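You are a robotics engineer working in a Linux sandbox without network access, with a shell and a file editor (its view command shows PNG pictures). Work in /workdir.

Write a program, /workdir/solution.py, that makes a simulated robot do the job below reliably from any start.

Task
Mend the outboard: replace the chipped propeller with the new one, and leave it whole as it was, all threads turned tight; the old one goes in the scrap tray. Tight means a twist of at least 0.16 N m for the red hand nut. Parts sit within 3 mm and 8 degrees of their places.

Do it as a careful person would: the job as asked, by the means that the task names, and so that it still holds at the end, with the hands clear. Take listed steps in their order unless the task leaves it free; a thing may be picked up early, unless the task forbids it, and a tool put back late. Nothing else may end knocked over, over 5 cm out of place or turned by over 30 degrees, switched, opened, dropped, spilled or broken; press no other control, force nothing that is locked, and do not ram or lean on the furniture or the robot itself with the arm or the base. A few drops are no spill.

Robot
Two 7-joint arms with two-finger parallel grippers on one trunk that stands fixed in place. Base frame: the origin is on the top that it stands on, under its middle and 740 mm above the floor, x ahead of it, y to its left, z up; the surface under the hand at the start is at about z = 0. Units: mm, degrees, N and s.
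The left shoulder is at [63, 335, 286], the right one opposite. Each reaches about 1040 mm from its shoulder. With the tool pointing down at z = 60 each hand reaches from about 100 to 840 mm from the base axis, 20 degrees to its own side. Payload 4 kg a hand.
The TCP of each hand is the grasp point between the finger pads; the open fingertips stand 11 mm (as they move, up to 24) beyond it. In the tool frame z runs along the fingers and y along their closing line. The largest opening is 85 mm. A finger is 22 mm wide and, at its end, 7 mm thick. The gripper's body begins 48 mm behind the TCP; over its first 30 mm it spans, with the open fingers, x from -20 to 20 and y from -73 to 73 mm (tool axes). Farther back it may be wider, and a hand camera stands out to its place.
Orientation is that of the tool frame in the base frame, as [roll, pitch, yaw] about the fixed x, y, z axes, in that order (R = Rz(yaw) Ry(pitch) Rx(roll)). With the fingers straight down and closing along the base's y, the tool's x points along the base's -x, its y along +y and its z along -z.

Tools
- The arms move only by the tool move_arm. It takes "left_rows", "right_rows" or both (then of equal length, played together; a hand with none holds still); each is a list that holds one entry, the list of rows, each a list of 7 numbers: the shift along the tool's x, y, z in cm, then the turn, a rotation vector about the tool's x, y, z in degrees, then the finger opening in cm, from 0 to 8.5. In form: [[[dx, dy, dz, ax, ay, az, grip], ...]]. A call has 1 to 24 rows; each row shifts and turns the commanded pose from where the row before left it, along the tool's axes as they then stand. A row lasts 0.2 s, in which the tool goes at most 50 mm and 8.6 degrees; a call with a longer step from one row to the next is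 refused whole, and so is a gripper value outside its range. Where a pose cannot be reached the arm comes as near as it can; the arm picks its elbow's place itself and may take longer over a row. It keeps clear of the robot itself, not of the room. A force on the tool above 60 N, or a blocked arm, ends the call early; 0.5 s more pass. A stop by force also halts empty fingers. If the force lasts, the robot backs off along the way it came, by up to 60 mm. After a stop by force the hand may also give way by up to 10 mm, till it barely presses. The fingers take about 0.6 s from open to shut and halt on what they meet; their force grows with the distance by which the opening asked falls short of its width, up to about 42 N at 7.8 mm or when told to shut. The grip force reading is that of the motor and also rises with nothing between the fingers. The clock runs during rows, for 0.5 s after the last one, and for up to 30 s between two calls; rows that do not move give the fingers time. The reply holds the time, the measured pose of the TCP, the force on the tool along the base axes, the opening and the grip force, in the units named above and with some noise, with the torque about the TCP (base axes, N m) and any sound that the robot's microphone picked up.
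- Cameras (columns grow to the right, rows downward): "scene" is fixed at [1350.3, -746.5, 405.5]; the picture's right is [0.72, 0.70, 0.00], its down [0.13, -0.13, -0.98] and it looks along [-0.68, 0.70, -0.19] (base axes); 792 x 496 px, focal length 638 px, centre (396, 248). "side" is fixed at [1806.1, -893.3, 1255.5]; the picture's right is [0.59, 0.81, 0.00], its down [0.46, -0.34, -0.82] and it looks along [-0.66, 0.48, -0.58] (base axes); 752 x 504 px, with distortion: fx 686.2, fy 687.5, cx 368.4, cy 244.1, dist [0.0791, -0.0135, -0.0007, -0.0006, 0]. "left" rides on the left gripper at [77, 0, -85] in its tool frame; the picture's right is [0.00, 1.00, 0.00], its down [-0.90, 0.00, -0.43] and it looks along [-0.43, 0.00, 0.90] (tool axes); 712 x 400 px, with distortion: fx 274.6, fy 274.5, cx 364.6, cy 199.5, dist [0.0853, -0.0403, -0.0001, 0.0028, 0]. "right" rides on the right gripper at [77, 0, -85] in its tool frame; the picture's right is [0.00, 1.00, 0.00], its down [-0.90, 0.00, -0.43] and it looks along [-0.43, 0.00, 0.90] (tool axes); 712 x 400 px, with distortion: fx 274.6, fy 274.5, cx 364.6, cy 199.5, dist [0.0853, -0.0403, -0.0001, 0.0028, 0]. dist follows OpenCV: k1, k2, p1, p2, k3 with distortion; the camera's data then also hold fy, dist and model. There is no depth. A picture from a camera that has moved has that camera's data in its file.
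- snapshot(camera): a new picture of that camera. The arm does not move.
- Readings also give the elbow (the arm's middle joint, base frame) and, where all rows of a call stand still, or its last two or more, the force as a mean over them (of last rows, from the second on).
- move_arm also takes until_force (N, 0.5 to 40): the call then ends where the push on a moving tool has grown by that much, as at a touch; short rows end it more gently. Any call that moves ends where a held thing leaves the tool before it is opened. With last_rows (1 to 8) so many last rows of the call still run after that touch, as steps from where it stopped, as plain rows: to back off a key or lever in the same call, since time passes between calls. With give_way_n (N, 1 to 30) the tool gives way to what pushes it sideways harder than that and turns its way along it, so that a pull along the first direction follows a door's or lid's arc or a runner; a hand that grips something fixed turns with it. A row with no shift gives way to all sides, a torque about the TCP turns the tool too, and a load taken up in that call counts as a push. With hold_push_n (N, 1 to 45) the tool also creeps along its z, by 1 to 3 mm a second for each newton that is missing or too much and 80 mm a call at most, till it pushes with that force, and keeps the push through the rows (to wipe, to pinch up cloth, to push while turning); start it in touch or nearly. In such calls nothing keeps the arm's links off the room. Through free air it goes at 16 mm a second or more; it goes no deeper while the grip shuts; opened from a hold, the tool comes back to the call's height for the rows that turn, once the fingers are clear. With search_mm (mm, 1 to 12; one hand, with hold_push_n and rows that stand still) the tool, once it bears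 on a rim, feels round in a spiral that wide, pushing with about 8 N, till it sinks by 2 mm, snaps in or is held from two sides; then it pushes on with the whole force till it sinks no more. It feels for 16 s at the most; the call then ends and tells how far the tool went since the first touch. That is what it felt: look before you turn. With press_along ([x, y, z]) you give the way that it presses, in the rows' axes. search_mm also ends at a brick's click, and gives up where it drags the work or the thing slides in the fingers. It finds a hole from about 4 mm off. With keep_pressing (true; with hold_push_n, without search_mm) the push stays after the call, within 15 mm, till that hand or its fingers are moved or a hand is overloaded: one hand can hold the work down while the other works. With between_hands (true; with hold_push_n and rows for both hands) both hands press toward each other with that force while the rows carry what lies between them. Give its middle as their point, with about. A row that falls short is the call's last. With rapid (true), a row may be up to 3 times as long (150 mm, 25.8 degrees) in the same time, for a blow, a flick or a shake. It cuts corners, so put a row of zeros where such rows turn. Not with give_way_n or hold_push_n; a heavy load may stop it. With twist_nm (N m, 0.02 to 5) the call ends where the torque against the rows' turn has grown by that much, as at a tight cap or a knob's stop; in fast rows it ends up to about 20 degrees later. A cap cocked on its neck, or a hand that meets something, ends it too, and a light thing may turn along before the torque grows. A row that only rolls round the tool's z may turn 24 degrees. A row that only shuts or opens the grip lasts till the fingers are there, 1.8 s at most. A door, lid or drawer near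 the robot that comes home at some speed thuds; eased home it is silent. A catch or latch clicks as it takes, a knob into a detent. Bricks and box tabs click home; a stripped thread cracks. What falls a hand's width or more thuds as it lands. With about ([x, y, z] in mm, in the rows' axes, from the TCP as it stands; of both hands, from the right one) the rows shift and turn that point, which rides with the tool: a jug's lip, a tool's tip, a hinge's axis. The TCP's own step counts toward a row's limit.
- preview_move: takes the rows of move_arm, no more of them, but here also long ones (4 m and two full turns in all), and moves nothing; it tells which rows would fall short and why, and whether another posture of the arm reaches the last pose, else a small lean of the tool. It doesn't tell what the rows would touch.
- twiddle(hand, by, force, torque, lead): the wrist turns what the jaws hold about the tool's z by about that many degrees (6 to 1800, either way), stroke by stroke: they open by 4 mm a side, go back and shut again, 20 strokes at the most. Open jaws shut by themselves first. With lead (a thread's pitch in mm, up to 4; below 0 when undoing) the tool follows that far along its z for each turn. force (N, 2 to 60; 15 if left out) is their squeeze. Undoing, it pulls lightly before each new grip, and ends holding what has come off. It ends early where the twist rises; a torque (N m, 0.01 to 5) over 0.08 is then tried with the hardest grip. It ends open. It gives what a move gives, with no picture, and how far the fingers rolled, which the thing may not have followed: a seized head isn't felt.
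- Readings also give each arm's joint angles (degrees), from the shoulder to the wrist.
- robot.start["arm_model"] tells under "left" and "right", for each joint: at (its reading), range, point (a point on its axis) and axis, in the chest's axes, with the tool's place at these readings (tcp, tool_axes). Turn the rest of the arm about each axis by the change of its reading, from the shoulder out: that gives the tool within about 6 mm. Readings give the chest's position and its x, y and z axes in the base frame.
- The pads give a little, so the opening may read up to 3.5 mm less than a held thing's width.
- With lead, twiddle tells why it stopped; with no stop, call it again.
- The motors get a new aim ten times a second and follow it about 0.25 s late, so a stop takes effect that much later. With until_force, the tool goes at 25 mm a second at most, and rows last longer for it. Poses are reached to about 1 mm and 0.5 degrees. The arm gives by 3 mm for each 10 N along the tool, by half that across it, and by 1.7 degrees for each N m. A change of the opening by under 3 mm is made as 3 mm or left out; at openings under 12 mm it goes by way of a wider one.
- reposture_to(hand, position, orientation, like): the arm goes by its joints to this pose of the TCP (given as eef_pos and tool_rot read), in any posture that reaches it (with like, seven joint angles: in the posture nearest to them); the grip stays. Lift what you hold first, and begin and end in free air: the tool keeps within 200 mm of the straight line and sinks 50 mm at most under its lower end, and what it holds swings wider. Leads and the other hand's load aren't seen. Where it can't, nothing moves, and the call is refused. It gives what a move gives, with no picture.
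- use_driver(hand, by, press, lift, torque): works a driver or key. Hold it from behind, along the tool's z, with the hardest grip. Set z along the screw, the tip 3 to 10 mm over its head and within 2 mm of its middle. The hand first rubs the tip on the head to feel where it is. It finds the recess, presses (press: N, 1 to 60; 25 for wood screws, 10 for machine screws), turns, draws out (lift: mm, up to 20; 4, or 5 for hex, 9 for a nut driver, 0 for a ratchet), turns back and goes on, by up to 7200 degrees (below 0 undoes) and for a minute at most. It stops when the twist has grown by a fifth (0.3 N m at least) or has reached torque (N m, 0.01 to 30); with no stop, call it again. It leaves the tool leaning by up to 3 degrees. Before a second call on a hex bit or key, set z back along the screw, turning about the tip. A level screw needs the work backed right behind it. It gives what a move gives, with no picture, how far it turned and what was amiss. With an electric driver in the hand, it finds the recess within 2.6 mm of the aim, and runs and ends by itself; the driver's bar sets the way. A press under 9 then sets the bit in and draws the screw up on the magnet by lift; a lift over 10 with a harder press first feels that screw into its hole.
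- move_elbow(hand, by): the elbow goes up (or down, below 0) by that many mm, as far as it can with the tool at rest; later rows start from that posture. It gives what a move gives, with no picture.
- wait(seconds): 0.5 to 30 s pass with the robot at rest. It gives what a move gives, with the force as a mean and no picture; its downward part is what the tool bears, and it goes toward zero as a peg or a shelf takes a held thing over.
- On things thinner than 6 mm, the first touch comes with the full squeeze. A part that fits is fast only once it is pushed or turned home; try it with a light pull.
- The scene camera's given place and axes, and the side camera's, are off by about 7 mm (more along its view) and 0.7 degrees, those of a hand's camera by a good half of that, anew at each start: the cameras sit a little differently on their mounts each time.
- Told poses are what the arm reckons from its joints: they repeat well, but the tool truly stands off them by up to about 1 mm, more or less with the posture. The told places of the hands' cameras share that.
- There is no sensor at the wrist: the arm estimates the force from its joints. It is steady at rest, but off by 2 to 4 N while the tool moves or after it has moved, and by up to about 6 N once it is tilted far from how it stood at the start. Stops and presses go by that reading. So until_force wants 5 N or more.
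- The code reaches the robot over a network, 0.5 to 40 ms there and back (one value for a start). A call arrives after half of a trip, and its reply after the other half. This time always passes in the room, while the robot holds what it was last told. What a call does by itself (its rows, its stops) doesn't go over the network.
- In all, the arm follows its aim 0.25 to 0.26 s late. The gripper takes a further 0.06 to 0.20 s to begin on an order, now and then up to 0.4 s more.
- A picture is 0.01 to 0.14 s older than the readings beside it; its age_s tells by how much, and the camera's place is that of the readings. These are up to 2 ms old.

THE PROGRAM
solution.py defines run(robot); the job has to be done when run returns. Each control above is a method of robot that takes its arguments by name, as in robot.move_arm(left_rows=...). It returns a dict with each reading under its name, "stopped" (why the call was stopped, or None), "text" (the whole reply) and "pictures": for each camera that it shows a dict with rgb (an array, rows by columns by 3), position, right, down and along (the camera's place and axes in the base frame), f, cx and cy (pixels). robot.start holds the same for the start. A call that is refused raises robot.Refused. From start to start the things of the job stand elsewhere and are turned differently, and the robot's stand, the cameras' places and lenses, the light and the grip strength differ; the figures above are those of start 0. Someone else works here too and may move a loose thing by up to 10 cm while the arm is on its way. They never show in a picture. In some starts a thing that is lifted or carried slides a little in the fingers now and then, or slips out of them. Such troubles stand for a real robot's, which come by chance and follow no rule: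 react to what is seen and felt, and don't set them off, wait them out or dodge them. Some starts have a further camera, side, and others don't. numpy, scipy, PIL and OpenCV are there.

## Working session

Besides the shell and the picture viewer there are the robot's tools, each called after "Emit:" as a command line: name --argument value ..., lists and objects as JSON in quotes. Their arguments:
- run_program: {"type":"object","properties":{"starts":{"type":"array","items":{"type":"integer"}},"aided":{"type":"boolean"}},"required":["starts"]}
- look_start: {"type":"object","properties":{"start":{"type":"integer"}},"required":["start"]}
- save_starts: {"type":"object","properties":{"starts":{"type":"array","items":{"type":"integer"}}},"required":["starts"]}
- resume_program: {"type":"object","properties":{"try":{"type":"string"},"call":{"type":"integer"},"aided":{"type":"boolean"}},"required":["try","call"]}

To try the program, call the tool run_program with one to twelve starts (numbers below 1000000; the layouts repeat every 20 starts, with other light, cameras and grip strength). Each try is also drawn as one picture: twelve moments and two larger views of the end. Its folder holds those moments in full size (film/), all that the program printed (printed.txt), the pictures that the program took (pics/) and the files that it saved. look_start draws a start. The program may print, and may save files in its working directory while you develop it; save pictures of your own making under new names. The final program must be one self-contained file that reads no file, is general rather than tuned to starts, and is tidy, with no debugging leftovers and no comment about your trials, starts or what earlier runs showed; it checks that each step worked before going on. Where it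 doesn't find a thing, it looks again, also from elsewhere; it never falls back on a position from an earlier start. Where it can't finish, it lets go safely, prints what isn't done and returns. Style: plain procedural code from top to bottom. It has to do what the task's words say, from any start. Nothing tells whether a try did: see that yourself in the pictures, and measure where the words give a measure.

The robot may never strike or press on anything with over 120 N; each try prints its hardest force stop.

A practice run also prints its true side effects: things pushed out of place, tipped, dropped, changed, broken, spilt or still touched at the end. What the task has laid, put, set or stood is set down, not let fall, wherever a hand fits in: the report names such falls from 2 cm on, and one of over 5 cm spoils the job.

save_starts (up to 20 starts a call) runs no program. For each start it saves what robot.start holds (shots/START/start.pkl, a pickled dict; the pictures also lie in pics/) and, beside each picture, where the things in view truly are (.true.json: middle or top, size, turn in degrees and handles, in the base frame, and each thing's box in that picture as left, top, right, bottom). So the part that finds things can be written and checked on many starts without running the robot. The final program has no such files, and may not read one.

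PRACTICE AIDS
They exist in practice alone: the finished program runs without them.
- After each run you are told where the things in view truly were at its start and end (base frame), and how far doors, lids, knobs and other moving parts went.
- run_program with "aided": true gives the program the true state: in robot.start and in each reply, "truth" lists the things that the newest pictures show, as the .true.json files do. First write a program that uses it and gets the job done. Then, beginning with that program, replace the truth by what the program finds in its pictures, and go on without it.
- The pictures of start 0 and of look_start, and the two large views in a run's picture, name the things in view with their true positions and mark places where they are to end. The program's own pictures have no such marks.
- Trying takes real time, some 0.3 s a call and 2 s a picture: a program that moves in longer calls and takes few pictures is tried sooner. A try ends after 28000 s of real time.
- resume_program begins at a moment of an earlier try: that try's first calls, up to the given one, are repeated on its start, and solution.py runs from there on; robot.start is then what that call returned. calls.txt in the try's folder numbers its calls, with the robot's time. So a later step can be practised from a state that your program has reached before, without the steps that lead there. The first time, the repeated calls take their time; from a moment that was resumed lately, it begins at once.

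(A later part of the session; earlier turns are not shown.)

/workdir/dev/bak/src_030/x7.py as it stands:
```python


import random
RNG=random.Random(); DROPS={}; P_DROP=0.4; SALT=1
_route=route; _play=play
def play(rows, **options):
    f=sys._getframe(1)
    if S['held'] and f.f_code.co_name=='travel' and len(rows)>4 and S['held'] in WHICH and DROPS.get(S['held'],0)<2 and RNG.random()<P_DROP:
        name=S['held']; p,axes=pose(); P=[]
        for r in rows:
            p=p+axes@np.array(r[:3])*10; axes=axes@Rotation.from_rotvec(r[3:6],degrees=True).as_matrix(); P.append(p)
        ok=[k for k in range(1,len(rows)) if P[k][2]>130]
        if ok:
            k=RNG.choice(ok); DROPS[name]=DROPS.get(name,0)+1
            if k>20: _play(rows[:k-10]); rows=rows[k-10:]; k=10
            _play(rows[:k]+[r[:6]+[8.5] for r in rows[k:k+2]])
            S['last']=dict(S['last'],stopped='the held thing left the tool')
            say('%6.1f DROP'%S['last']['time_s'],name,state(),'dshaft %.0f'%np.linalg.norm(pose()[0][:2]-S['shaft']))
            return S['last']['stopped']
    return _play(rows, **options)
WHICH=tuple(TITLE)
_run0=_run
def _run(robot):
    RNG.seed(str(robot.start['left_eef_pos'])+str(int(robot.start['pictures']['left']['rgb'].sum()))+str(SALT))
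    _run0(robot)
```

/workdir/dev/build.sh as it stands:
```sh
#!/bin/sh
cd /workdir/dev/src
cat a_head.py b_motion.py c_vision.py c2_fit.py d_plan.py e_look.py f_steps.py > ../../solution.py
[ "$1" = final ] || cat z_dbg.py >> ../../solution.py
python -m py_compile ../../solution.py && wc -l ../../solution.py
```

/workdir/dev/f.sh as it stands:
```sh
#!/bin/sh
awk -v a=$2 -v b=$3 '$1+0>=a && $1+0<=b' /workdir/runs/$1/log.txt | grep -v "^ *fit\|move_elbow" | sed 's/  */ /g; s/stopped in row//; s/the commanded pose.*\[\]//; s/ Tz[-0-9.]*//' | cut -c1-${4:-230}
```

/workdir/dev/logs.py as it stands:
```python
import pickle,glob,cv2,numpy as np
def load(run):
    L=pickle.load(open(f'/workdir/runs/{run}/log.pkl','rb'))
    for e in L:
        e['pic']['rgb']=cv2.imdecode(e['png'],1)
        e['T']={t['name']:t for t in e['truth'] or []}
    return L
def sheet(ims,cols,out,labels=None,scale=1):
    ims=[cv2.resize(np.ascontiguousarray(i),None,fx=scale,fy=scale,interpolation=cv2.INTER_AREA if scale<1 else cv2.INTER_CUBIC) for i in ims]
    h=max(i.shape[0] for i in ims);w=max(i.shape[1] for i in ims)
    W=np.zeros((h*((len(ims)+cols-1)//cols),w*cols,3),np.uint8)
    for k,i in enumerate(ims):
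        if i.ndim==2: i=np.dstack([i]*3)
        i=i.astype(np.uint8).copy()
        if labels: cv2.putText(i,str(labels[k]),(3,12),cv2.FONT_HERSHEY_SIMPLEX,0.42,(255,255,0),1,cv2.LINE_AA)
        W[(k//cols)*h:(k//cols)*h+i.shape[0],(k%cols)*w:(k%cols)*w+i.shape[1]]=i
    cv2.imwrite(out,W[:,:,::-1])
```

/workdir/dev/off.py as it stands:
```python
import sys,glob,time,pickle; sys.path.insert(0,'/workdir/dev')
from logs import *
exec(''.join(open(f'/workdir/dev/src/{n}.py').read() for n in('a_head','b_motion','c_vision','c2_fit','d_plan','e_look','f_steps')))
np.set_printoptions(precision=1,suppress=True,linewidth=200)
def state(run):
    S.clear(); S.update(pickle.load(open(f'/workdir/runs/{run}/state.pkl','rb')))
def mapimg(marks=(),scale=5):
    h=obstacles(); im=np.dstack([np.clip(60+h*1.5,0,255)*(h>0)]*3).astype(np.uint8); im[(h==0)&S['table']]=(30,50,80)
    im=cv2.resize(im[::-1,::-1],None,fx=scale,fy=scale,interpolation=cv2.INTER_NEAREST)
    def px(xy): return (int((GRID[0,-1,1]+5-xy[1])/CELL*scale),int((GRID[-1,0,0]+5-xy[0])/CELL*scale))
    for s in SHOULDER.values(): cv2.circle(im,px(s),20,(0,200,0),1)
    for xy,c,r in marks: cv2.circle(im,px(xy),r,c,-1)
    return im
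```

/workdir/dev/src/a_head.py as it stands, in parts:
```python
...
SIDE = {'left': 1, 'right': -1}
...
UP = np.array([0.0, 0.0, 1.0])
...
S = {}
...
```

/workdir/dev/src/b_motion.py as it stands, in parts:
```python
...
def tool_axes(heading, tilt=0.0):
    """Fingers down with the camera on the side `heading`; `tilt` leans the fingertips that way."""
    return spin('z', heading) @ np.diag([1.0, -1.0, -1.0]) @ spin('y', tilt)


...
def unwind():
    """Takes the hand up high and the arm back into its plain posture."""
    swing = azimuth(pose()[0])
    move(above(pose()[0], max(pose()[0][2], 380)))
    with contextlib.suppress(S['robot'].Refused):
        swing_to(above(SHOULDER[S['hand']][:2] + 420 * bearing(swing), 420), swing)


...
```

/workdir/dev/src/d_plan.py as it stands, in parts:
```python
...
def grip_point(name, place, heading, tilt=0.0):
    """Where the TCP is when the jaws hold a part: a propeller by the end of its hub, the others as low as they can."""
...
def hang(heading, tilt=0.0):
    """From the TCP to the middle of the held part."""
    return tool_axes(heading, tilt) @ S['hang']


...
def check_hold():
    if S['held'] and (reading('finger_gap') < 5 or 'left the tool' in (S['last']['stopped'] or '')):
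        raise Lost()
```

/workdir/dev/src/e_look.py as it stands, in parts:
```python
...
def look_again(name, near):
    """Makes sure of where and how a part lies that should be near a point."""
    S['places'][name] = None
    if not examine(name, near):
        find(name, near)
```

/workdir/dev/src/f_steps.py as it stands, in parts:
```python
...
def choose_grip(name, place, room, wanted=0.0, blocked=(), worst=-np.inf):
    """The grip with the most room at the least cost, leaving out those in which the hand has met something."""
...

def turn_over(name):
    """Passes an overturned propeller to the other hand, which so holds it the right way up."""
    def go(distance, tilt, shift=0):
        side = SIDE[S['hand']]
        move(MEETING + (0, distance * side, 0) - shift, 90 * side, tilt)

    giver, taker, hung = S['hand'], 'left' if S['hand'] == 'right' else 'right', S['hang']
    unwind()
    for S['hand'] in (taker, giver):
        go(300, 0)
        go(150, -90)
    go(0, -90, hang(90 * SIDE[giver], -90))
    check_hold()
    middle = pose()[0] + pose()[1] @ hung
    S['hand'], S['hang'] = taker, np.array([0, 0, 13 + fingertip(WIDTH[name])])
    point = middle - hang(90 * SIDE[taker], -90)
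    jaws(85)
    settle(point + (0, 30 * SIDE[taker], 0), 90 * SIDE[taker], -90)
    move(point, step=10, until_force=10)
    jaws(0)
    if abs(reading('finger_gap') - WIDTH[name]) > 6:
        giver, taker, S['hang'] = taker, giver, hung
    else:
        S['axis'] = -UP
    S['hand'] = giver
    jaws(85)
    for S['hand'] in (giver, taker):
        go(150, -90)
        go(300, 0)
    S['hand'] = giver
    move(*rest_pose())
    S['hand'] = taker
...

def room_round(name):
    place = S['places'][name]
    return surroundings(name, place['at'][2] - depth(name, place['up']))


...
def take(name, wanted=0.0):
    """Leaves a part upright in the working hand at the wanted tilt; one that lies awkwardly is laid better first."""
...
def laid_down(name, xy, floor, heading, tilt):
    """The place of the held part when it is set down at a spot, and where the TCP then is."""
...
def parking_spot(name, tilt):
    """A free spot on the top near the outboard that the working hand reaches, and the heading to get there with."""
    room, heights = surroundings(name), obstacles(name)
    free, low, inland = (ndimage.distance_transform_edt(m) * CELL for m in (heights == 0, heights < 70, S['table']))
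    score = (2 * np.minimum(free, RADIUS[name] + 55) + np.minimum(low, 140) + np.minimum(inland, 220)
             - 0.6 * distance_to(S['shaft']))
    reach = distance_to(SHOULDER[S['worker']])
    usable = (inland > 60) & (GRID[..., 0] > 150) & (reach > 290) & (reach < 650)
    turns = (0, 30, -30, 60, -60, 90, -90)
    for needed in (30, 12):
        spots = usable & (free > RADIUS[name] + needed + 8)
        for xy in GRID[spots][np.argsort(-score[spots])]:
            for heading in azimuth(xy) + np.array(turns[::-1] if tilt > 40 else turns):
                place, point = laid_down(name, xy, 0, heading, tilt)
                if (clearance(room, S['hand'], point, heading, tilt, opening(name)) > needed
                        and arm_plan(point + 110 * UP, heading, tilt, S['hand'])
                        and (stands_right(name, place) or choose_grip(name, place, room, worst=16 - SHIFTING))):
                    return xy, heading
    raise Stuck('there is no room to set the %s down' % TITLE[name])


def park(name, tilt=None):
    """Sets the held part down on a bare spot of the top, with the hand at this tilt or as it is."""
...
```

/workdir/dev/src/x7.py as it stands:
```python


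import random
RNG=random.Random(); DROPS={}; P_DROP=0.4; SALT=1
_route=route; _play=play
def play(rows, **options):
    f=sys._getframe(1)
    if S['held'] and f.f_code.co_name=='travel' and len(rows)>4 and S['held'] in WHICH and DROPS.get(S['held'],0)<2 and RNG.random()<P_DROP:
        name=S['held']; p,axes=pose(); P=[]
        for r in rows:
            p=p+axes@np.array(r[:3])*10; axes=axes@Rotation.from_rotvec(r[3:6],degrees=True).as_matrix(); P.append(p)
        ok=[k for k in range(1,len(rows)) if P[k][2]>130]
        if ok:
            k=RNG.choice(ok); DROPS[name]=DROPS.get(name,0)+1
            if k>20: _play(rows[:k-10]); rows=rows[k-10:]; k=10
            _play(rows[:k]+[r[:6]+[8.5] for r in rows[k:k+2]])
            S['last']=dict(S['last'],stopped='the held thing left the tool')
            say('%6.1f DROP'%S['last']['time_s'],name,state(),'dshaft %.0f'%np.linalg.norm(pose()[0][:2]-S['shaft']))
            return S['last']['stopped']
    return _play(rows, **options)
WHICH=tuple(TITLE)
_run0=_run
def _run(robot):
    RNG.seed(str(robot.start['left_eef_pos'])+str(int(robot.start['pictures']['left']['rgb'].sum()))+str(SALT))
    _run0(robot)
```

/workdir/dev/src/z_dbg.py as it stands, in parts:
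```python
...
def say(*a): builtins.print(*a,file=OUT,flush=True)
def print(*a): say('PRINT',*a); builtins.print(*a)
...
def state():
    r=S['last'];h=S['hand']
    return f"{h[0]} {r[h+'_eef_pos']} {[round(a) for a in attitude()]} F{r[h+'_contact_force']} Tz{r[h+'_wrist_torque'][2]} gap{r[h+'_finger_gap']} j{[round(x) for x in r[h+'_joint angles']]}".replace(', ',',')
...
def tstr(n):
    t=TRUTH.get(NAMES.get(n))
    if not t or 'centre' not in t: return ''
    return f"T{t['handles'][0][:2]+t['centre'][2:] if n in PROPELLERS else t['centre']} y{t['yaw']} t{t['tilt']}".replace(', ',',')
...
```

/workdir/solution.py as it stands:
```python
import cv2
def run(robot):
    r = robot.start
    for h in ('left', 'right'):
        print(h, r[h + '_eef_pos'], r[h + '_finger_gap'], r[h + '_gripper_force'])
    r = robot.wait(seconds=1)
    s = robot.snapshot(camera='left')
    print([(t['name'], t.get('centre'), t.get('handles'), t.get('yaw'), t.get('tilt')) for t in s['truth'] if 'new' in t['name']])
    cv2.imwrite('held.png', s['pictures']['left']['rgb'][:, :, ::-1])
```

```bash
cd /workdir && python - <<'E'
s=open('dev/src/f_steps.py').read()
f=s[s.index('def turn_over'):s.index('def room_round')].replace('def turn_over','def flip').replace('13 + fingertip','16 + fingertip').replace("S['axis'] = -UP","S['axis'] = UP")
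open('dev/src/x9.py','w').write('\n\n'+f+'''
_mount=mount; DONE=[]
def mount(name):
    if name=='new' and not DONE:
        DONE.append(1)
        take(name); flip(name); say('FLIPPED',state(),tstr('new')); park(name); unwind(); look_again(name,S['places'][name]['at'])
    return _mount(name)
''')
E
sh dev/build.sh; cat dev/src/x9.py >> solution.py
```

```text
1545 ../../solution.py
```

Emit:
run_program --starts '[112,109,116]' --aided true

```text
start 112: the program ran to its end; ended at 1023 s after 494 calls; force stops 0; side effects: none; picture: runs/040_start112/film.png
truly, at the start (base frame, mm): new propeller middle [196.0, 172.0, 26.0], turned -120.0 degrees; brass spacer middle [600.0, 30.0, 176.0], turned 0.0 degrees; zinc anode ring middle [600.0, 30.0, 188.0], turned 0.0 degrees; red hand nut middle [600.0, 30.0, 201.0], turned 0.0 degrees; black cone cap middle [600.0, 30.0, 225.0], turned 0.0 degrees; chipped propeller middle [604.0, 16.0, 144.0], turned 0.0 degrees; scrap tray top [862.0, -62.0, 4.0], turned -14.0 degrees; gear oil bottle middle [420.0, 410.0, 96.0], turned 0.0 degrees; marine grease tub middle [300.0, 390.0, 40.0], turned 0.0 degrees; peg basket middle [240.0, -230.0, 20.0], turned -9.0 degrees
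truly, at the end (base frame, mm): new propeller middle [603.0, 16.0, 144.0], turned 0.0 degrees; brass spacer middle [600.0, 29.0, 176.0], turned 9.0 degrees; zinc anode ring middle [599.0, 29.0, 188.0], turned 30.0 degrees; red hand nut middle [600.0, 30.0, 201.0], turned -28.0 degrees; black cone cap middle [600.0, 30.0, 225.0], turned 26.0 degrees; chipped propeller middle [857.0, -78.0, 30.0], turned -26.0 degrees; scrap tray top [862.0, -62.0, 4.0], turned -14.0 degrees; gear oil bottle middle [420.0, 410.0, 96.0], turned 0.0 degrees; marine grease tub middle [300.0, 390.0, 40.0], turned 0.0 degrees
The outboard is mended.

start 109: the program ran to its end; ended at 365 s after 183 calls; force stops 0; side effects: prop new is still touched; picture: runs/040_start109/film.png
truly, at the start (base frame, mm): new propeller middle [436.0, 431.0, 26.0], turned 56.0 degrees; brass spacer middle [330.0, 150.0, 176.0], turned -90.0 degrees; zinc anode ring middle [330.0, 150.0, 188.0], turned -90.0 degrees; red hand nut middle [330.0, 150.0, 201.0], turned -90.0 degrees; black cone cap middle [330.0, 150.0, 225.0], turned -90.0 degrees; chipped propeller middle [316.0, 146.0, 144.0], turned -90.0 degrees; scrap tray top [339.0, -80.0, 4.0], turned -87.0 degrees
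truly, at the end (base frame, mm): new propeller middle [459.0, -314.0, 399.0], turned -134.0 degrees; brass spacer middle [310.0, 489.0, 6.0], turned 48.0 degrees; zinc anode ring middle [160.0, -90.0, 6.0], turned -32.0 degrees; red hand nut middle [540.0, 331.0, 8.0], turned -134.0 degrees; black cone cap middle [410.0, 320.0, 15.0], turned 43.0 degrees; chipped propeller middle [326.0, -80.0, 30.0], turned -100.0 degrees; scrap tray top [339.0, -80.0, 4.0], turned -87.0 degrees; leaflet middle [597.0, -166.0, 133.0], turned -87.0 degrees
Stopped: there is no room to set the new propeller down
Not done: put on the new propeller; put on the spacer; put on the anode ring; align the new propeller; screw on the hand nut; press on the cone cap
The hand could not be taken clear: there is no room to set the new propeller down

start 116: the program ran to its end; ended at 805 s after 412 calls; force stops 0; side effects: none; picture: runs/040_start116/film.png
truly, at the start (base frame, mm): new propeller middle [292.0, -98.0, 26.0], turned -24.0 degrees; brass spacer middle [550.0, -70.0, 176.0], turned 0.0 degrees; zinc anode ring middle [550.0, -70.0, 188.0], turned 0.0 degrees; red hand nut middle [550.0, -70.0, 201.0], turned 0.0 degrees; black cone cap middle [550.0, -70.0, 225.0], turned 0.0 degrees; chipped propeller middle [554.0, -84.0, 144.0], turned 0.0 degrees; scrap tray top [814.0, -48.0, 4.0], turned 21.0 degrees; gear oil bottle middle [370.0, 310.0, 96.0], turned 0.0 degrees; marine grease tub middle [250.0, 290.0, 40.0], turned 0.0 degrees
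truly, at the end (base frame, mm): new propeller middle [561.0, -60.0, 144.0], turned 121.0 degrees; brass spacer middle [550.0, -69.0, 176.0], turned 8.0 degrees; zinc anode ring middle [550.0, -70.0, 188.0], turned -30.0 degrees; red hand nut middle [550.0, -70.0, 201.0], turned -90.0 degrees; black cone cap middle [550.0, -70.0, 225.0], turned 60.0 degrees; chipped propeller middle [816.0, -59.0, 30.0], turned 6.0 degrees; scrap tray top [814.0, -48.0, 4.0], turned 21.0 degrees; gear oil bottle middle [370.0, 310.0, 96.0], turned 0.0 degrees
The outboard is mended.
```

```bash
cd /workdir && python - <<'E'
def sub(f,a,b):
    p='dev/src/'+f; s=open(p).read(); assert s.count(a)==1,(f,a,s.count(a)); open(p,'w').write(s.replace(a,b))
sub('f_steps.py',"(reach > 290) & (reach < 650)\n","(reach > 290)\n")
sub('f_steps.py',"""    for needed in (30, 12):
        spots = usable & (free > RADIUS[name] + needed + 8)
""","""    for needed, farthest in ((30, 650), (12, 650), (12, 830)):
        spots = usable & (reach < farthest) & (free > RADIUS[name] + needed + 8)
""")
E
cat > dev/t35.py <<'E'
exec(open('/workdir/dev/off.py').read())
import re
runs={}
for r in sorted(glob.glob('/workdir/runs/03[137]_start*')):
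    n=r.split('/')[-1]
    if 'is mended' in open(r+'/log.txt').read(): runs[int(n.split('start')[1])%20]=n
for k,run in sorted(runs.items()):
    state(run); log=open(f'/workdir/runs/{run}/log.txt').read().split('> mount(new)')[0]
    for m in re.finditer(r'release\((\w+) \{at=(\[.*?\])',log):
        if m[1]!='old': S['places'][m[1]]={'at':np.array(eval(m[2])),'up':UP,'yaw':0.0}
    w=S['worker']; S['hand']='left' if w=='right' else 'right'; S['places']['new']=None
    S.update(hang=np.array([0,0,35.]),axis=-UP,twist=15); out=[]; tilt=0; t0=time.time()
    try:
        for _ in range(4):
            xy,h=parking_spot('new',tilt); place,_=laid_down('new',xy,0,h,tilt); S['places']['new']=place
            g=choose_grip('new',place,room_round('new')); out.append((S['hand'][0],xy.tolist(),g and (g[0][0],g[2])))
            if not g or (g[0],g[2])==(w,0): break
            S['hand'],tilt=g[0],g[2]; ax=tool_axes(g[1],tilt); S['hang']=ax.T@(place['at']-grip_point('new',place,g[1],tilt)); S['axis']=ax.T@UP
    except Stuck as e: out.append(str(e))
    print(k,w,out,round(time.time()-t0,1))
E
python dev/t35.py; python dev/rec.py 040
```

```text
0 right [('l', [450.0, -180.0], ('r', 0.0))] 0.1
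1 left [('r', [400.0, -360.0], ('l', 35)), ('l', [490.0, 460.0], ('l', 0.0))] 3.7
2 right [('l', [380.0, -120.0], ('r', 0.0))] 0.1
3 right [('l', [180.0, 100.0], ('r', 0.0))] 0.1
4 left [('r', [300.0, -260.0], ('l', 20)), ('l', [240.0, 590.0], ('l', 0.0))] 0.9
5 right [('l', [300.0, -90.0], ('r', 0.0))] 0.1
6 right [('l', [280.0, -100.0], ('r', 0.0))] 0.1
7 right [('l', [370.0, -70.0], ('r', 0.0))] 0.1
8 right [('l', [360.0, -80.0], ('r', 0.0))] 0.1
9 left [('r', [360.0, -340.0], ('l', 35)), ('l', [320.0, 470.0], ('l', 0.0))] 3.9
10 left [('r', [290.0, -430.0], ('l', 50)), ('l', [470.0, 530.0], ('l', 0.0))] 2.7
11 right [('l', [270.0, -80.0], ('r', 0.0))] 0.1
12 right [('l', [230.0, 100.0], ('r', 0.0))] 0.1
13 left [('r', [350.0, -250.0], ('l', 20)), ('l', [530.0, 680.0], ('l', 0.0))] 1.6
14 left [('r', [360.0, -340.0], ('l', 35)), ('l', [290.0, 510.0], ('l', 0.0))] 5.2
15 right [('l', [460.0, -190.0], ('r', 0.0))] 0.1
16 right [('l', [250.0, -100.0], ('r', 0.0))] 0.1
17 right [('l', [360.0, -50.0], ('r', 0.0))] 0.1
18 left [('r', [300.0, -410.0], ('l', 50)), ('l', [320.0, 480.0], ('l', 0.0))] 4.2
19 left [('r', [400.0, -220.0], ('l', 20)), ('l', [430.0, 580.0], ('l', 0.0))] 2.9
040_start109 FAIL [t0 m.46] 
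   !! PRINT Stopped: there is no room to set the new propeller down 
   !! PRINT The hand could not be taken clear: there is no room to set the new propeller down
040_start112 OK [t0 m.45] [t175 m.44] TURN 
    459.8 recover(new): no.33 no.35 no.10 no.34 [t0 m.47] 
    726.3 recover(spacer): [t0 m.57]
040_start116 OK [t0 m.51] 
    349.2 recover(new): [t93 m.49 ERR106] TURN [t0 m.51] approachFalse [t0 m.62]
```

```bash
cd /workdir && grep -n "FLIPPED" runs/040*/log.txt | cut -c1-200; sh dev/f.sh 040_start112 420 580 240 | grep -v "still_there\|swing_to\|brass\|< travel.*None" | head -24; echo; sh dev/f.sh 040_start116 305 352 240 | grep -v "still_there\|swing_to\|brass\|< travel.*None"
```

```text
runs/040_start109/log.txt:100:FLIPPED r [451.7,-300.2,439.4] [-90,0] F[2.0,-0.3,-0.4] Tz-0.02 gap43.6 j[-1,11,-7,70,1,99,-95] T[452.0,-302.0,399.0] y-134.0 t180
runs/040_start112/log.txt:97:FLIPPED l [450.1,299.5,439.2] [90,0] F[1.0,-1.4,1.8] Tz0.07 gap43.6 j[0,11,-5,70,1,99,-95] T[449.0,301.0,407.0] y-74.0 t175
 438.2 < approach(new 67.00 0.00 68.00) = True | r [234.4,49.5,64.0] [68,0] F[-2.4,-0.4,0.4] gap68.4 j[71,35,8,111,-8,35,10] T[232.0,48.0,29.0] y137.0 t175
 439.8 < shut_on(new) = None | r [234.5,49.1,64.1] [68,0] F[-0.2,-0.9,-1.2] gap44.9 j[71,34,8,111,-8,34,10] T[234.0,49.0,26.0] y128.0 t179
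 441.6 > turn_over(new)
 445.2 call211 reposture_to {'hand': 'right', 'position': [235.48044625959594, 51.5843458274108, 420.0], 'orientation': [180.0, 0.0, 65.30356237550455]} STOP:stopped (right hand): the held thing left the tool; the commanded pose is now the 
 445.2 < unwind() = None | r [235.5,51.7,421.4] [65,0] F[-0.7,0.3,-2.2] gap0.0 j[65,15,0,68,0,96,0] T[36.0,150.0,28.0] y35.0 t3
 459.8 < turn_over(new) = EXC Lost | r [450.1,-38.0,439.6] [-90,-90] F[-2.7,1.9,-5.3] gap0.0 j[2,24,7,112,-89,95,-43] T[35.0,150.0,26.0] y38.0 t0
 459.8 < mount(new) = EXC Lost | r [450.1,-38.0,439.6] [-90,-90] F[-2.7,1.9,-5.3] gap0.0 j[2,24,7,112,-89,95,-43] T[35.0,150.0,26.0] y38.0 t0
 459.8 > recover(new)
 462.2 > find(new [450.1, -38.0, 439.6])
 485.0 < fit_pose((pic pic pic) new [393.4, 20.4, 26.0]) = {at=[395.4, 21.1, -13.9] up=[-0.2, 0.0, 1.0] match=0.33} | T[35.0,150.0,26.0] y38.0 t0
 485.0 < examine(new [393.4, 20.4, 26.0]) = False | T[35.0,150.0,26.0] y38.0 t0
 522.8 < fit_pose((pic pic pic) new [412.0, 23.6, 26.0]) = {at=[394.4, 23.2, -14.0] up=[-0.2, -0.1, 1.0] match=0.35} | T[35.0,150.0,26.0] y38.0 t0
 522.8 < examine(new [412.0, 23.6, 26.0]) = False | T[35.0,150.0,26.0] y38.0 t0
 546.7 < unwind() = None | r [356.4,-31.5,419.7] [45,0] F[-1.4,0.6,-0.7] gap84.8 j[44,15,-1,68,0,97,0] 
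 565.2 < fit_pose((pic pic pic) new [632.5, 402.0, 26.0]) = {at=[615.7, 384.9, 22.4] up=[-0.2, 0.9, 0.4] match=0.10} | T[35.0,150.0,26.0] y38.0 t0
 565.2 < examine(new [632.5, 402.0, 26.0]) = False | T[35.0,150.0,26.0] y38.0 t0

 306.1 < find_tray((pic) ([812.0, -43.9] 20.80)) = ([810.4, -47.0] 20.80) | T[812.0,-44.0,67.0] y6.0 t0
 312.0 < lower(66.20) = 3.60 | r [807.1,-48.1,69.8] [21,20] F[0.4,0.3,0.1] gap43.7 j[20,68,-2,38,2,54,-1] T[811.0,-46.0,30.0] y6.0 t0
 315.0 < release(old {at=[810.4, -47.0, 30.1] up=[0.0, 0.0, 1.0] yaw=5.73}) = None | r [806.2,-47.7,124.0] [21,20] F[0.6,-0.3,0.4] gap68.1 j[20,65,-2,34,2,61,-1] T[811.0,-46.0,30.0] y6.0 t0
 315.0 < scrap(old) = True | r [806.2,-47.7,124.0] [21,20] F[0.6,-0.3,0.4] gap68.1 j[20,65,-2,34,2,61,-1] T[811.0,-46.0,30.0] y6.0 t0
 315.0 < choose_grip(new {at=[293.2, -85.0, 26.0] up=[0.0, 0.0, 1.0] match=0.51 yaw=96.00 fresh=False} room 0.00 ()) = (right 51.00 0.00 68.00 0.00) | T[294.0,-84.0,26.0] y-24.0 t0
 328.0 < approach(new 51.00 0.00 68.00) = True | r [293.6,-84.9,60.9] [51,0] F[0.3,-0.1,-0.8] gap68.1 j[39,29,-10,126,11,26,-6] T[294.0,-84.0,26.0] y-24.0 t0
 329.7 < shut_on(new) = None | r [293.2,-85.3,60.9] [51,0] F[0.5,-0.1,-1.2] gap43.7 j[39,29,-10,126,11,25,-6] T[294.0,-84.0,26.0] y-24.0 t0
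 335.4 < unwind() = None | r [349.7,-25.1,419.6] [46,0] F[-1.4,-0.3,-3.4] gap43.7 j[45,15,-2,68,0,97,0] T[350.0,-24.0,385.0] y-29.0 t0
 344.4 call169 move_arm {} STOP: 17 (right hand): the held thing left the tool; the commanded pose is now th ['heard: thud'] r [434.4,-256.2,437.8] [-68,0] F[-0.3,0.5,-2.0] gap8.1 j[28,10,22,72,-4,98,-75] T[343.0,-79.0,68.0] y132.0 t93
 349.2 > recover(new)
 351.7 > find(new [449.9, -34.6, 439.1])
```

```bash
cd /workdir && python - <<'E'
def sub(f,a,b):
    p='dev/src/'+f; s=open(p).read(); assert s.count(a)==1,(f,a,s.count(a)); open(p,'w').write(s.replace(a,b))
sub('f_steps.py',"""    unwind()
    for S['hand'] in (taker, giver):""","""    unwind()
    check_hold()
    for S['hand'] in (taker, giver):""")
sub('f_steps.py',"""    go(0, -90, hang(90 * SIDE[giver], -90))
    check_hold()
""","""    go(0, -90, hang(90 * SIDE[giver], -90))
""")
E
cp -r dev/src dev/bak/src_041; sh dev/build.sh; cat dev/src/x7.py >> solution.py
```

```text
1545 ../../solution.py
```

Emit:
run_program --starts '[360,361,364,366,369,372,374,379]' --aided true

```text
start 360: the program ran to its end; ended at 1538 s after 750 calls; force stops 0; side effects: prop nut on the floor; picture: runs/041_start360/film.png
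truly, at the start (base frame, mm): new propeller middle [406.0, -156.0, 26.0], turned 26.0 degrees; brass spacer middle [550.0, 30.0, 176.0], turned 0.0 degrees; zinc anode ring middle [550.0, 30.0, 188.0], turned 0.0 degrees; red hand nut middle [550.0, 30.0, 201.0], turned 0.0 degrees; black cone cap middle [550.0, 30.0, 225.0], turned 0.0 degrees; chipped propeller middle [554.0, 16.0, 144.0], turned 0.0 degrees; scrap tray top [825.0, -54.0, 4.0], turned -31.0 degrees; gear oil bottle middle [370.0, 410.0, 96.0], turned 0.0 degrees
truly, at the end (base frame, mm): 
Stopped: the hand nut was not found
Not done: fetch the hand nut; put on the new propeller; put on the spacer; put on the anode ring; align the new propeller; screw on the hand nut; press on the cone cap

start 361: the program ran to its end; ended at 1168 s after 611 calls; force stops 0; side effects: prop anode was dropped, not set down; prop worn was dropped, not set down; prop spacer was dropped, not set down; picture: runs/041_start361/film.png
truly, at the start (base frame, mm): new propeller middle [501.0, 402.0, 26.0], turned 45.0 degrees; brass spacer middle [330.0, 150.0, 176.0], turned -90.0 degrees; zinc anode ring middle [330.0, 150.0, 188.0], turned -90.0 degrees; red hand nut middle [330.0, 150.0, 201.0], turned -90.0 degrees; black cone cap middle [330.0, 150.0, 225.0], turned -90.0 degrees; chipped propeller middle [316.0, 146.0, 144.0], turned -90.0 degrees; scrap tray top [300.0, -108.0, 4.0], turned -83.0 degrees
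truly, at the end (base frame, mm): 
The outboard is mended.

start 364: the program ran to its end; ended at 1023 s after 542 calls; force stops 0; side effects: prop worn was dropped, not set down; picture: runs/041_start364/film.png
truly, at the start (base frame, mm): new propeller middle [247.0, 571.0, 26.0], turned -144.0 degrees; brass spacer middle [230.0, 250.0, 176.0], turned -90.0 degrees; zinc anode ring middle [230.0, 250.0, 188.0], turned -90.0 degrees; red hand nut middle [230.0, 250.0, 201.0], turned -90.0 degrees; black cone cap middle [230.0, 250.0, 225.0], turned -90.0 degrees; chipped propeller middle [216.0, 246.0, 144.0], turned -90.0 degrees; scrap tray top [231.0, 9.0, 4.0], turned -94.0 degrees; leaflet middle [545.0, -116.0, 133.0], turned -86.0 degrees
truly, at the end (base frame, mm): new propeller middle [217.0, 245.0, 144.0], turned -87.0 degrees; brass spacer middle [230.0, 250.0, 176.0], turned -161.0 degrees; zinc anode ring middle [230.0, 250.0, 188.0], turned -101.0 degrees; red hand nut middle [230.0, 250.0, 201.0], turned -159.0 degrees; black cone cap middle [230.0, 250.0, 225.0], turned -171.0 degrees; chipped propeller middle [229.0, 21.0, 30.0], turned -167.0 degrees; scrap tray top [234.0, 9.0, 4.0], turned -94.0 degrees
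The outboard is mended.

start 366: the program ran to its end; ended at 1230 s after 571 calls; force stops 0; side effects: prop anode was dropped, not set down; prop worn was dropped, not set down; prop spacer was dropped, not set down; picture: runs/041_start366/film.png
truly, at the start (base frame, mm): new propeller middle [250.0, -63.0, 26.0], turned -46.0 degrees; brass spacer middle [600.0, -70.0, 176.0], turned 0.0 degrees; zinc anode ring middle [600.0, -70.0, 188.0], turned 0.0 degrees; red hand nut middle [600.0, -70.0, 201.0], turned 0.0 degrees; black cone cap middle [600.0, -70.0, 225.0], turned 0.0 degrees; chipped propeller middle [604.0, -84.0, 144.0], turned 0.0 degrees; scrap tray top [912.0, -170.0, 4.0], turned -1.0 degrees; gear oil bottle middle [420.0, 310.0, 96.0], turned 0.0 degrees; peg basket middle [240.0, -330.0, 20.0], turned -9.0 degrees; marine grease tub middle [300.0, 290.0, 40.0], turned 0.0 degrees
truly, at the end (base frame, mm): new propeller middle [250.0, -63.0, 26.0], turned -46.0 degrees; brass spacer middle [389.0, 21.0, 6.0], turned 4.0 degrees; zinc anode ring middle [471.0, -239.0, 6.0], turned -30.0 degrees; red hand nut middle [-38.0, -49.0, 16.0], turned 106.0 degrees; black cone cap middle [429.0, -159.0, 15.0], turned 12.0 degrees; chipped propeller middle [958.0, -175.0, 30.0], turned -4.0 degrees; scrap tray top [925.0, -169.0, 4.0], turned -4.0 degrees; gear oil bottle middle [420.0, 310.0, 96.0], turned 0.0 degrees; marine grease tub middle [300.0, 290.0, 40.0], turned 0.0 degrees
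Stopped: no hand gets at the chipped propeller
Not done: scrap the chipped propeller; fetch the hand nut; put on the new propeller; put on the spacer; put on the anode ring; align the new propeller; screw on the hand nut; press on the cone cap

start 369: the program ran to its end; ended at 2476 s after 883 calls; force stops 0; side effects: prop worn was dropped, not set down; picture: runs/041_start369/film.png
truly, at the start (base frame, mm): new propeller middle [436.0, 431.0, 26.0], turned 56.0 degrees; brass spacer middle [330.0, 150.0, 176.0], turned -90.0 degrees; zinc anode ring middle [330.0, 150.0, 188.0], turned -90.0 degrees; red hand nut middle [330.0, 150.0, 201.0], turned -90.0 degrees; black cone cap middle [330.0, 150.0, 225.0], turned -90.0 degrees; chipped propeller middle [316.0, 146.0, 144.0], turned -90.0 degrees; scrap tray top [339.0, -80.0, 4.0], turned -87.0 degrees; leaflet middle [597.0, -166.0, 133.0], turned -87.0 degrees; scrap tray middle [339.0, -80.0, 15.0], turned -87.0 degrees
truly, at the end (base frame, mm): new propeller middle [332.0, 479.0, 26.0], turned 113.0 degrees; brass spacer middle [431.0, 361.0, 6.0], turned 32.0 degrees; zinc anode ring middle [284.0, 59.0, 20.0], turned -180.0 degrees; red hand nut middle [540.0, 330.0, 8.0], turned -134.0 degrees; black cone cap middle [350.0, 320.0, 15.0], turned 27.0 degrees; chipped propeller middle [332.0, -94.0, 30.0], turned -87.0 degrees; scrap tray top [346.0, -89.0, 4.0], turned -73.0 degrees
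Stopped: no hand gets at the anode ring
Not done: fetch the anode ring; put on the new propeller; put on the spacer; put on the anode ring; align the new propeller; screw on the hand nut; press on the cone cap

start 372: the program ran to its end; ended at 761 s after 401 calls; force stops 0; side effects: prop anode was dropped, not set down; prop spacer was dropped, not set down; prop new was dropped, not set down; picture: runs/041_start372/film.png
truly, at the start (base frame, mm): new propeller middle [196.0, 172.0, 26.0], turned -120.0 degrees; brass spacer middle [600.0, 30.0, 176.0], turned 0.0 degrees; zinc anode ring middle [600.0, 30.0, 188.0], turned 0.0 degrees; red hand nut middle [600.0, 30.0, 201.0], turned 0.0 degrees; black cone cap middle [600.0, 30.0, 225.0], turned 0.0 degrees; chipped propeller middle [604.0, 16.0, 144.0], turned 0.0 degrees; scrap tray top [862.0, -62.0, 4.0], turned -14.0 degrees; gear oil bottle middle [420.0, 410.0, 96.0], turned 0.0 degrees; marine grease tub middle [300.0, 390.0, 40.0], turned 0.0 degrees; peg basket middle [240.0, -230.0, 20.0], turned -9.0 degrees
truly, at the end (base frame, mm): new propeller middle [603.0, 16.0, 144.0], turned 0.0 degrees; brass spacer middle [600.0, 30.0, 176.0], turned -90.0 degrees; zinc anode ring middle [600.0, 30.0, 188.0], turned 150.0 degrees; red hand nut middle [600.0, 30.0, 201.0], turned -57.0 degrees; black cone cap middle [600.0, 30.0, 225.0], turned 30.0 degrees; chipped propeller middle [857.0, -74.0, 30.0], turned -27.0 degrees; scrap tray top [862.0, -62.0, 4.0], turned -14.0 degrees; gear oil bottle middle [420.0, 410.0, 96.0], turned 0.0 degrees; marine grease tub middle [300.0, 390.0, 40.0], turned 0.0 degrees
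The outboard is mended.

start 374: the program ran to its end; ended at 716 s after 349 calls; force stops 0; side effects: prop new is still touched; prop new was dropped, not set down; prop spacer was dropped, not set down; prop worn was dropped, not set down; picture: runs/041_start374/film.png
truly, at the start (base frame, mm): new propeller middle [308.0, 479.0, 26.0], turned -96.0 degrees; brass spacer middle [330.0, 250.0, 176.0], turned -90.0 degrees; zinc anode ring middle [330.0, 250.0, 188.0], turned -90.0 degrees; red hand nut middle [330.0, 250.0, 201.0], turned -90.0 degrees; black cone cap middle [330.0, 250.0, 225.0], turned -90.0 degrees; chipped propeller middle [316.0, 246.0, 144.0], turned -90.0 degrees; scrap tray top [254.0, -75.0, 4.0], turned -112.0 degrees; leaflet middle [559.0, -127.0, 133.0], turned -89.0 degrees
truly, at the end (base frame, mm): new propeller middle [458.0, -311.0, 403.0], turned 14.0 degrees; brass spacer middle [285.0, 115.0, 6.0], turned -20.0 degrees; zinc anode ring middle [530.0, 430.0, 6.0], turned -63.0 degrees; red hand nut middle [374.0, 16.0, 8.0], turned 56.0 degrees; black cone cap middle [441.0, 450.0, 15.0], turned -57.0 degrees; chipped propeller middle [262.0, -83.0, 30.0], turned 101.0 degrees; scrap tray top [250.0, -88.0, 4.0], turned -111.0 degrees; leaflet middle [561.0, -131.0, 133.0], turned -89.0 degrees
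Stopped: there is no room to set the new propeller down
Not done: put on the new propeller; put on the spacer; put on the anode ring; align the new propeller; screw on the hand nut; press on the cone cap
The hand could not be taken clear: there is no room to set the new propeller down

start 379: the program ran to its end; ended at 366 s after 166 calls; force stops 0; side effects: none; picture: runs/041_start379/film.png
truly, at the start (base frame, mm): new propeller middle [398.0, 509.0, 26.0], turned -127.0 degrees; brass spacer middle [330.0, 250.0, 176.0], turned -90.0 degrees; zinc anode ring middle [330.0, 250.0, 188.0], turned -90.0 degrees; red hand nut middle [330.0, 250.0, 201.0], turned -90.0 degrees; black cone cap middle [330.0, 250.0, 225.0], turned -90.0 degrees; chipped propeller middle [316.0, 246.0, 144.0], turned -90.0 degrees; scrap tray top [239.0, -39.0, 4.0], turned -65.0 degrees
truly, at the end (base frame, mm): new propeller middle [398.0, 509.0, 26.0], turned -127.0 degrees; brass spacer middle [330.0, 250.0, 176.0], turned -90.0 degrees; zinc anode ring middle [330.0, 250.0, 188.0], turned -90.0 degrees; red hand nut middle [330.0, 250.0, 201.0], turned -90.0 degrees; black cone cap middle [48.0, 50.0, 13.0], turned -138.0 degrees; chipped propeller middle [316.0, 246.0, 144.0], turned -90.0 degrees; scrap tray top [239.0, -39.0, 4.0], turned -65.0 degrees
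Stopped: the hand did not get through to [100.  40.  61.]
Not done: take off the cone cap; take off the hand nut; take off the anode ring; take off the spacer; scrap the chipped propeller; put on the new propeller; put on the spacer; put on the anode ring; align the new propeller; screw on the hand nut; press on the cone cap
```

```bash
cd /workdir; python dev/rec.py 041 | cut -c1-420; cat > dev/t36.py <<'E'
exec(open('/workdir/dev/off.py').read())
ims=[];labs=[]
for spec in sys.argv[1:]:
    run,*xy=spec.split(':'); state(run); labs.append(run)
    ims.append(mapimg([(eval(m),(255,0,0),3) for m in xy],3)[40:])
sheet(ims,3,'dev/m.png',labs)
E
python dev/t36.py 041_start366:958,-175:-38,-49 041_start369:284,59 041_start374 041_start379:48,50
```

```text
041_start360 FAIL no.16 [t0 m.48] 
    136.8 drop cap d191: [t108 m.48] [t108 m.48] grip(cap r -45>56) [t0 m.54] 
    438.3 drop ring d234: [t180 m.56] 
    493.6 drop ring d233: [t180 m.56 ERR45] 
    568.5 drop spacer d215: [t179 m.59] 
    695.6 recover(spacer): [t180 m.63] 
    799.6 drop nut d1: no.00 no.00 no.00 no.00 travelStuck HIDDEN no.00 no.00 no.13 travelStuck HIDDEN 
   !! PRINT Stopped: the hand nut was not found
041_start361 OK [t0 m.49] 
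     92.8 drop cap d137: [t0 m.51] grip(cap l -25>-25) [t0 m.53] 
    194.1 drop cap d191: [t0 m.52] 
    386.6 drop ring d92: [t0 m.56] 
    456.7 recover(ring): [t0 m.56] 
    541.9 drop spacer d186: [t0 m.57 ERR98] 
    623.2 drop old d67: [t0 m.45 ERR243] 
    796.6 drop nut d213: [t0 m.35 ERR68] grip(nut l -45>45) 
    844.8 drop nut d255: [t0 m.52 ERR130] approachFalse [t0 m.37 ERR94] grip(cap l 50>50) [t0 m.53 ERR30]
041_start364 OK [t0 m.52] 
    230.7 recover(ring): 
    294.7 drop old d216: [t0 m.46] 
    409.4 drop spacer d337: [t0 m.62] 
    462.0 drop spacer d255: [t0 m.64] align(new)False 
    578.7 drop nut d41: [t1 m.27 ERR161] grip(nut l -45>45) 
    629.9 drop nut d285: [t125 m.36 ERR187] grip(nut l -45>45) [t90 m.45] grip(nut l 35>-45) [t0 m.51] 
    945.5 drop cap d134: [t0 m.52]
041_start366 FAIL [t0 m.50] 
    109.1 drop cap d154: [t90 m.44] [t90 m.48] grip(cap r 35>-45) [t0 m.51] 
    381.3 drop nut d32: no.51! no.00 no.17! travelStuck HIDDEN 
    759.3 drop ring d202: [t0 m.59] 
    839.5 drop spacer d148: [t1 m.64 ERR179] 
    884.6 drop spacer d192: [t0 m.58] 
    952.7 drop old d148: [t1 m.35] grip(old r 35>35) no.35! no.35! no.36 no.34 no.35 no.32 [t0 m.20 ERR390] scrap(old)False ROOM HIDDEN 
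   !! PRINT Stopped: no hand gets at the chipped propeller
041_start369 FAIL [t0 m.50] 
     99.3 drop cap d56: [t108 m.31] grip(cap l 50>-45) [t0 m.53] 
    414.8 drop old d219: [t0 m.43] 
    556.8 drop ring d32: no.13 no.16 no.16 [t90 m.27] grip(ring l -25>56) approachFalse [t90 m.26] grip(ring l -45>-45) approachFalse no.00 [t90 m.26] grip(ring l 50>50) 
    858.6 recover(ring): no.18! no.18! no.00 no.13 no.08 no.08 no.16 no.13 no.00 no.00 no.00 no.00 no.00 no.00 no.08 no.00 no.13 no.01 no.14 no.00 no.09 travelStuck no.11 no.11 no.09 no.12 no.14 no.19 no.01 no.03 no.04 travelStuck travelStuck no.04 no.04 no.13 no.10 no.14 HIDDEN 
   2162.8 drop spacer d218: [t0 m.63] no.07 no.00 no.12 no.17 no.12 [t90 m.27] ROOM HIDDEN 
   !! PRINT Stopped: no hand gets at the anode ring
041_start372 OK [t0 m.50] 
    261.5 drop ring d185: [t0 m.53] 
    395.5 drop new d13: [t0 m.51] 
    484.9 drop spacer d109: [t0 m.56]
041_start374 FAIL [t0 m.51] 
    261.3 drop spacer d29: no.11 [t90 m.33] 
    343.9 drop spacer d145: [t90 m.62 ERR65] 
    414.8 drop old d135: [t0 m.46 ERR119] 
    471.5 drop old d201: [t0 m.45] 
    558.1 drop new d1: [t0 m.47] 
    619.6 drop new d38: [t0 m.54 ERR28] TURN 
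   !! PRINT Stopped: there is no room to set the new propeller down 
   !! PRINT The hand could not be taken clear: there is no room to set the new propeller down
041_start379 FAIL [t0 m.43] 
     84.7 drop cap d67: no.03 no.00 no.00 no.03 [t108 m.27] grip(cap l 50>-45) 
    253.6 recover(cap): [t108 m.28] grip(cap l -45>56) 
    303.7 recover(cap): [t108 m.26] grip(cap l 50>-45) FORCE@349.9 travelStuck 
   !! PRINT Stopped: the hand did not get through to [100.  40.  61.]
```

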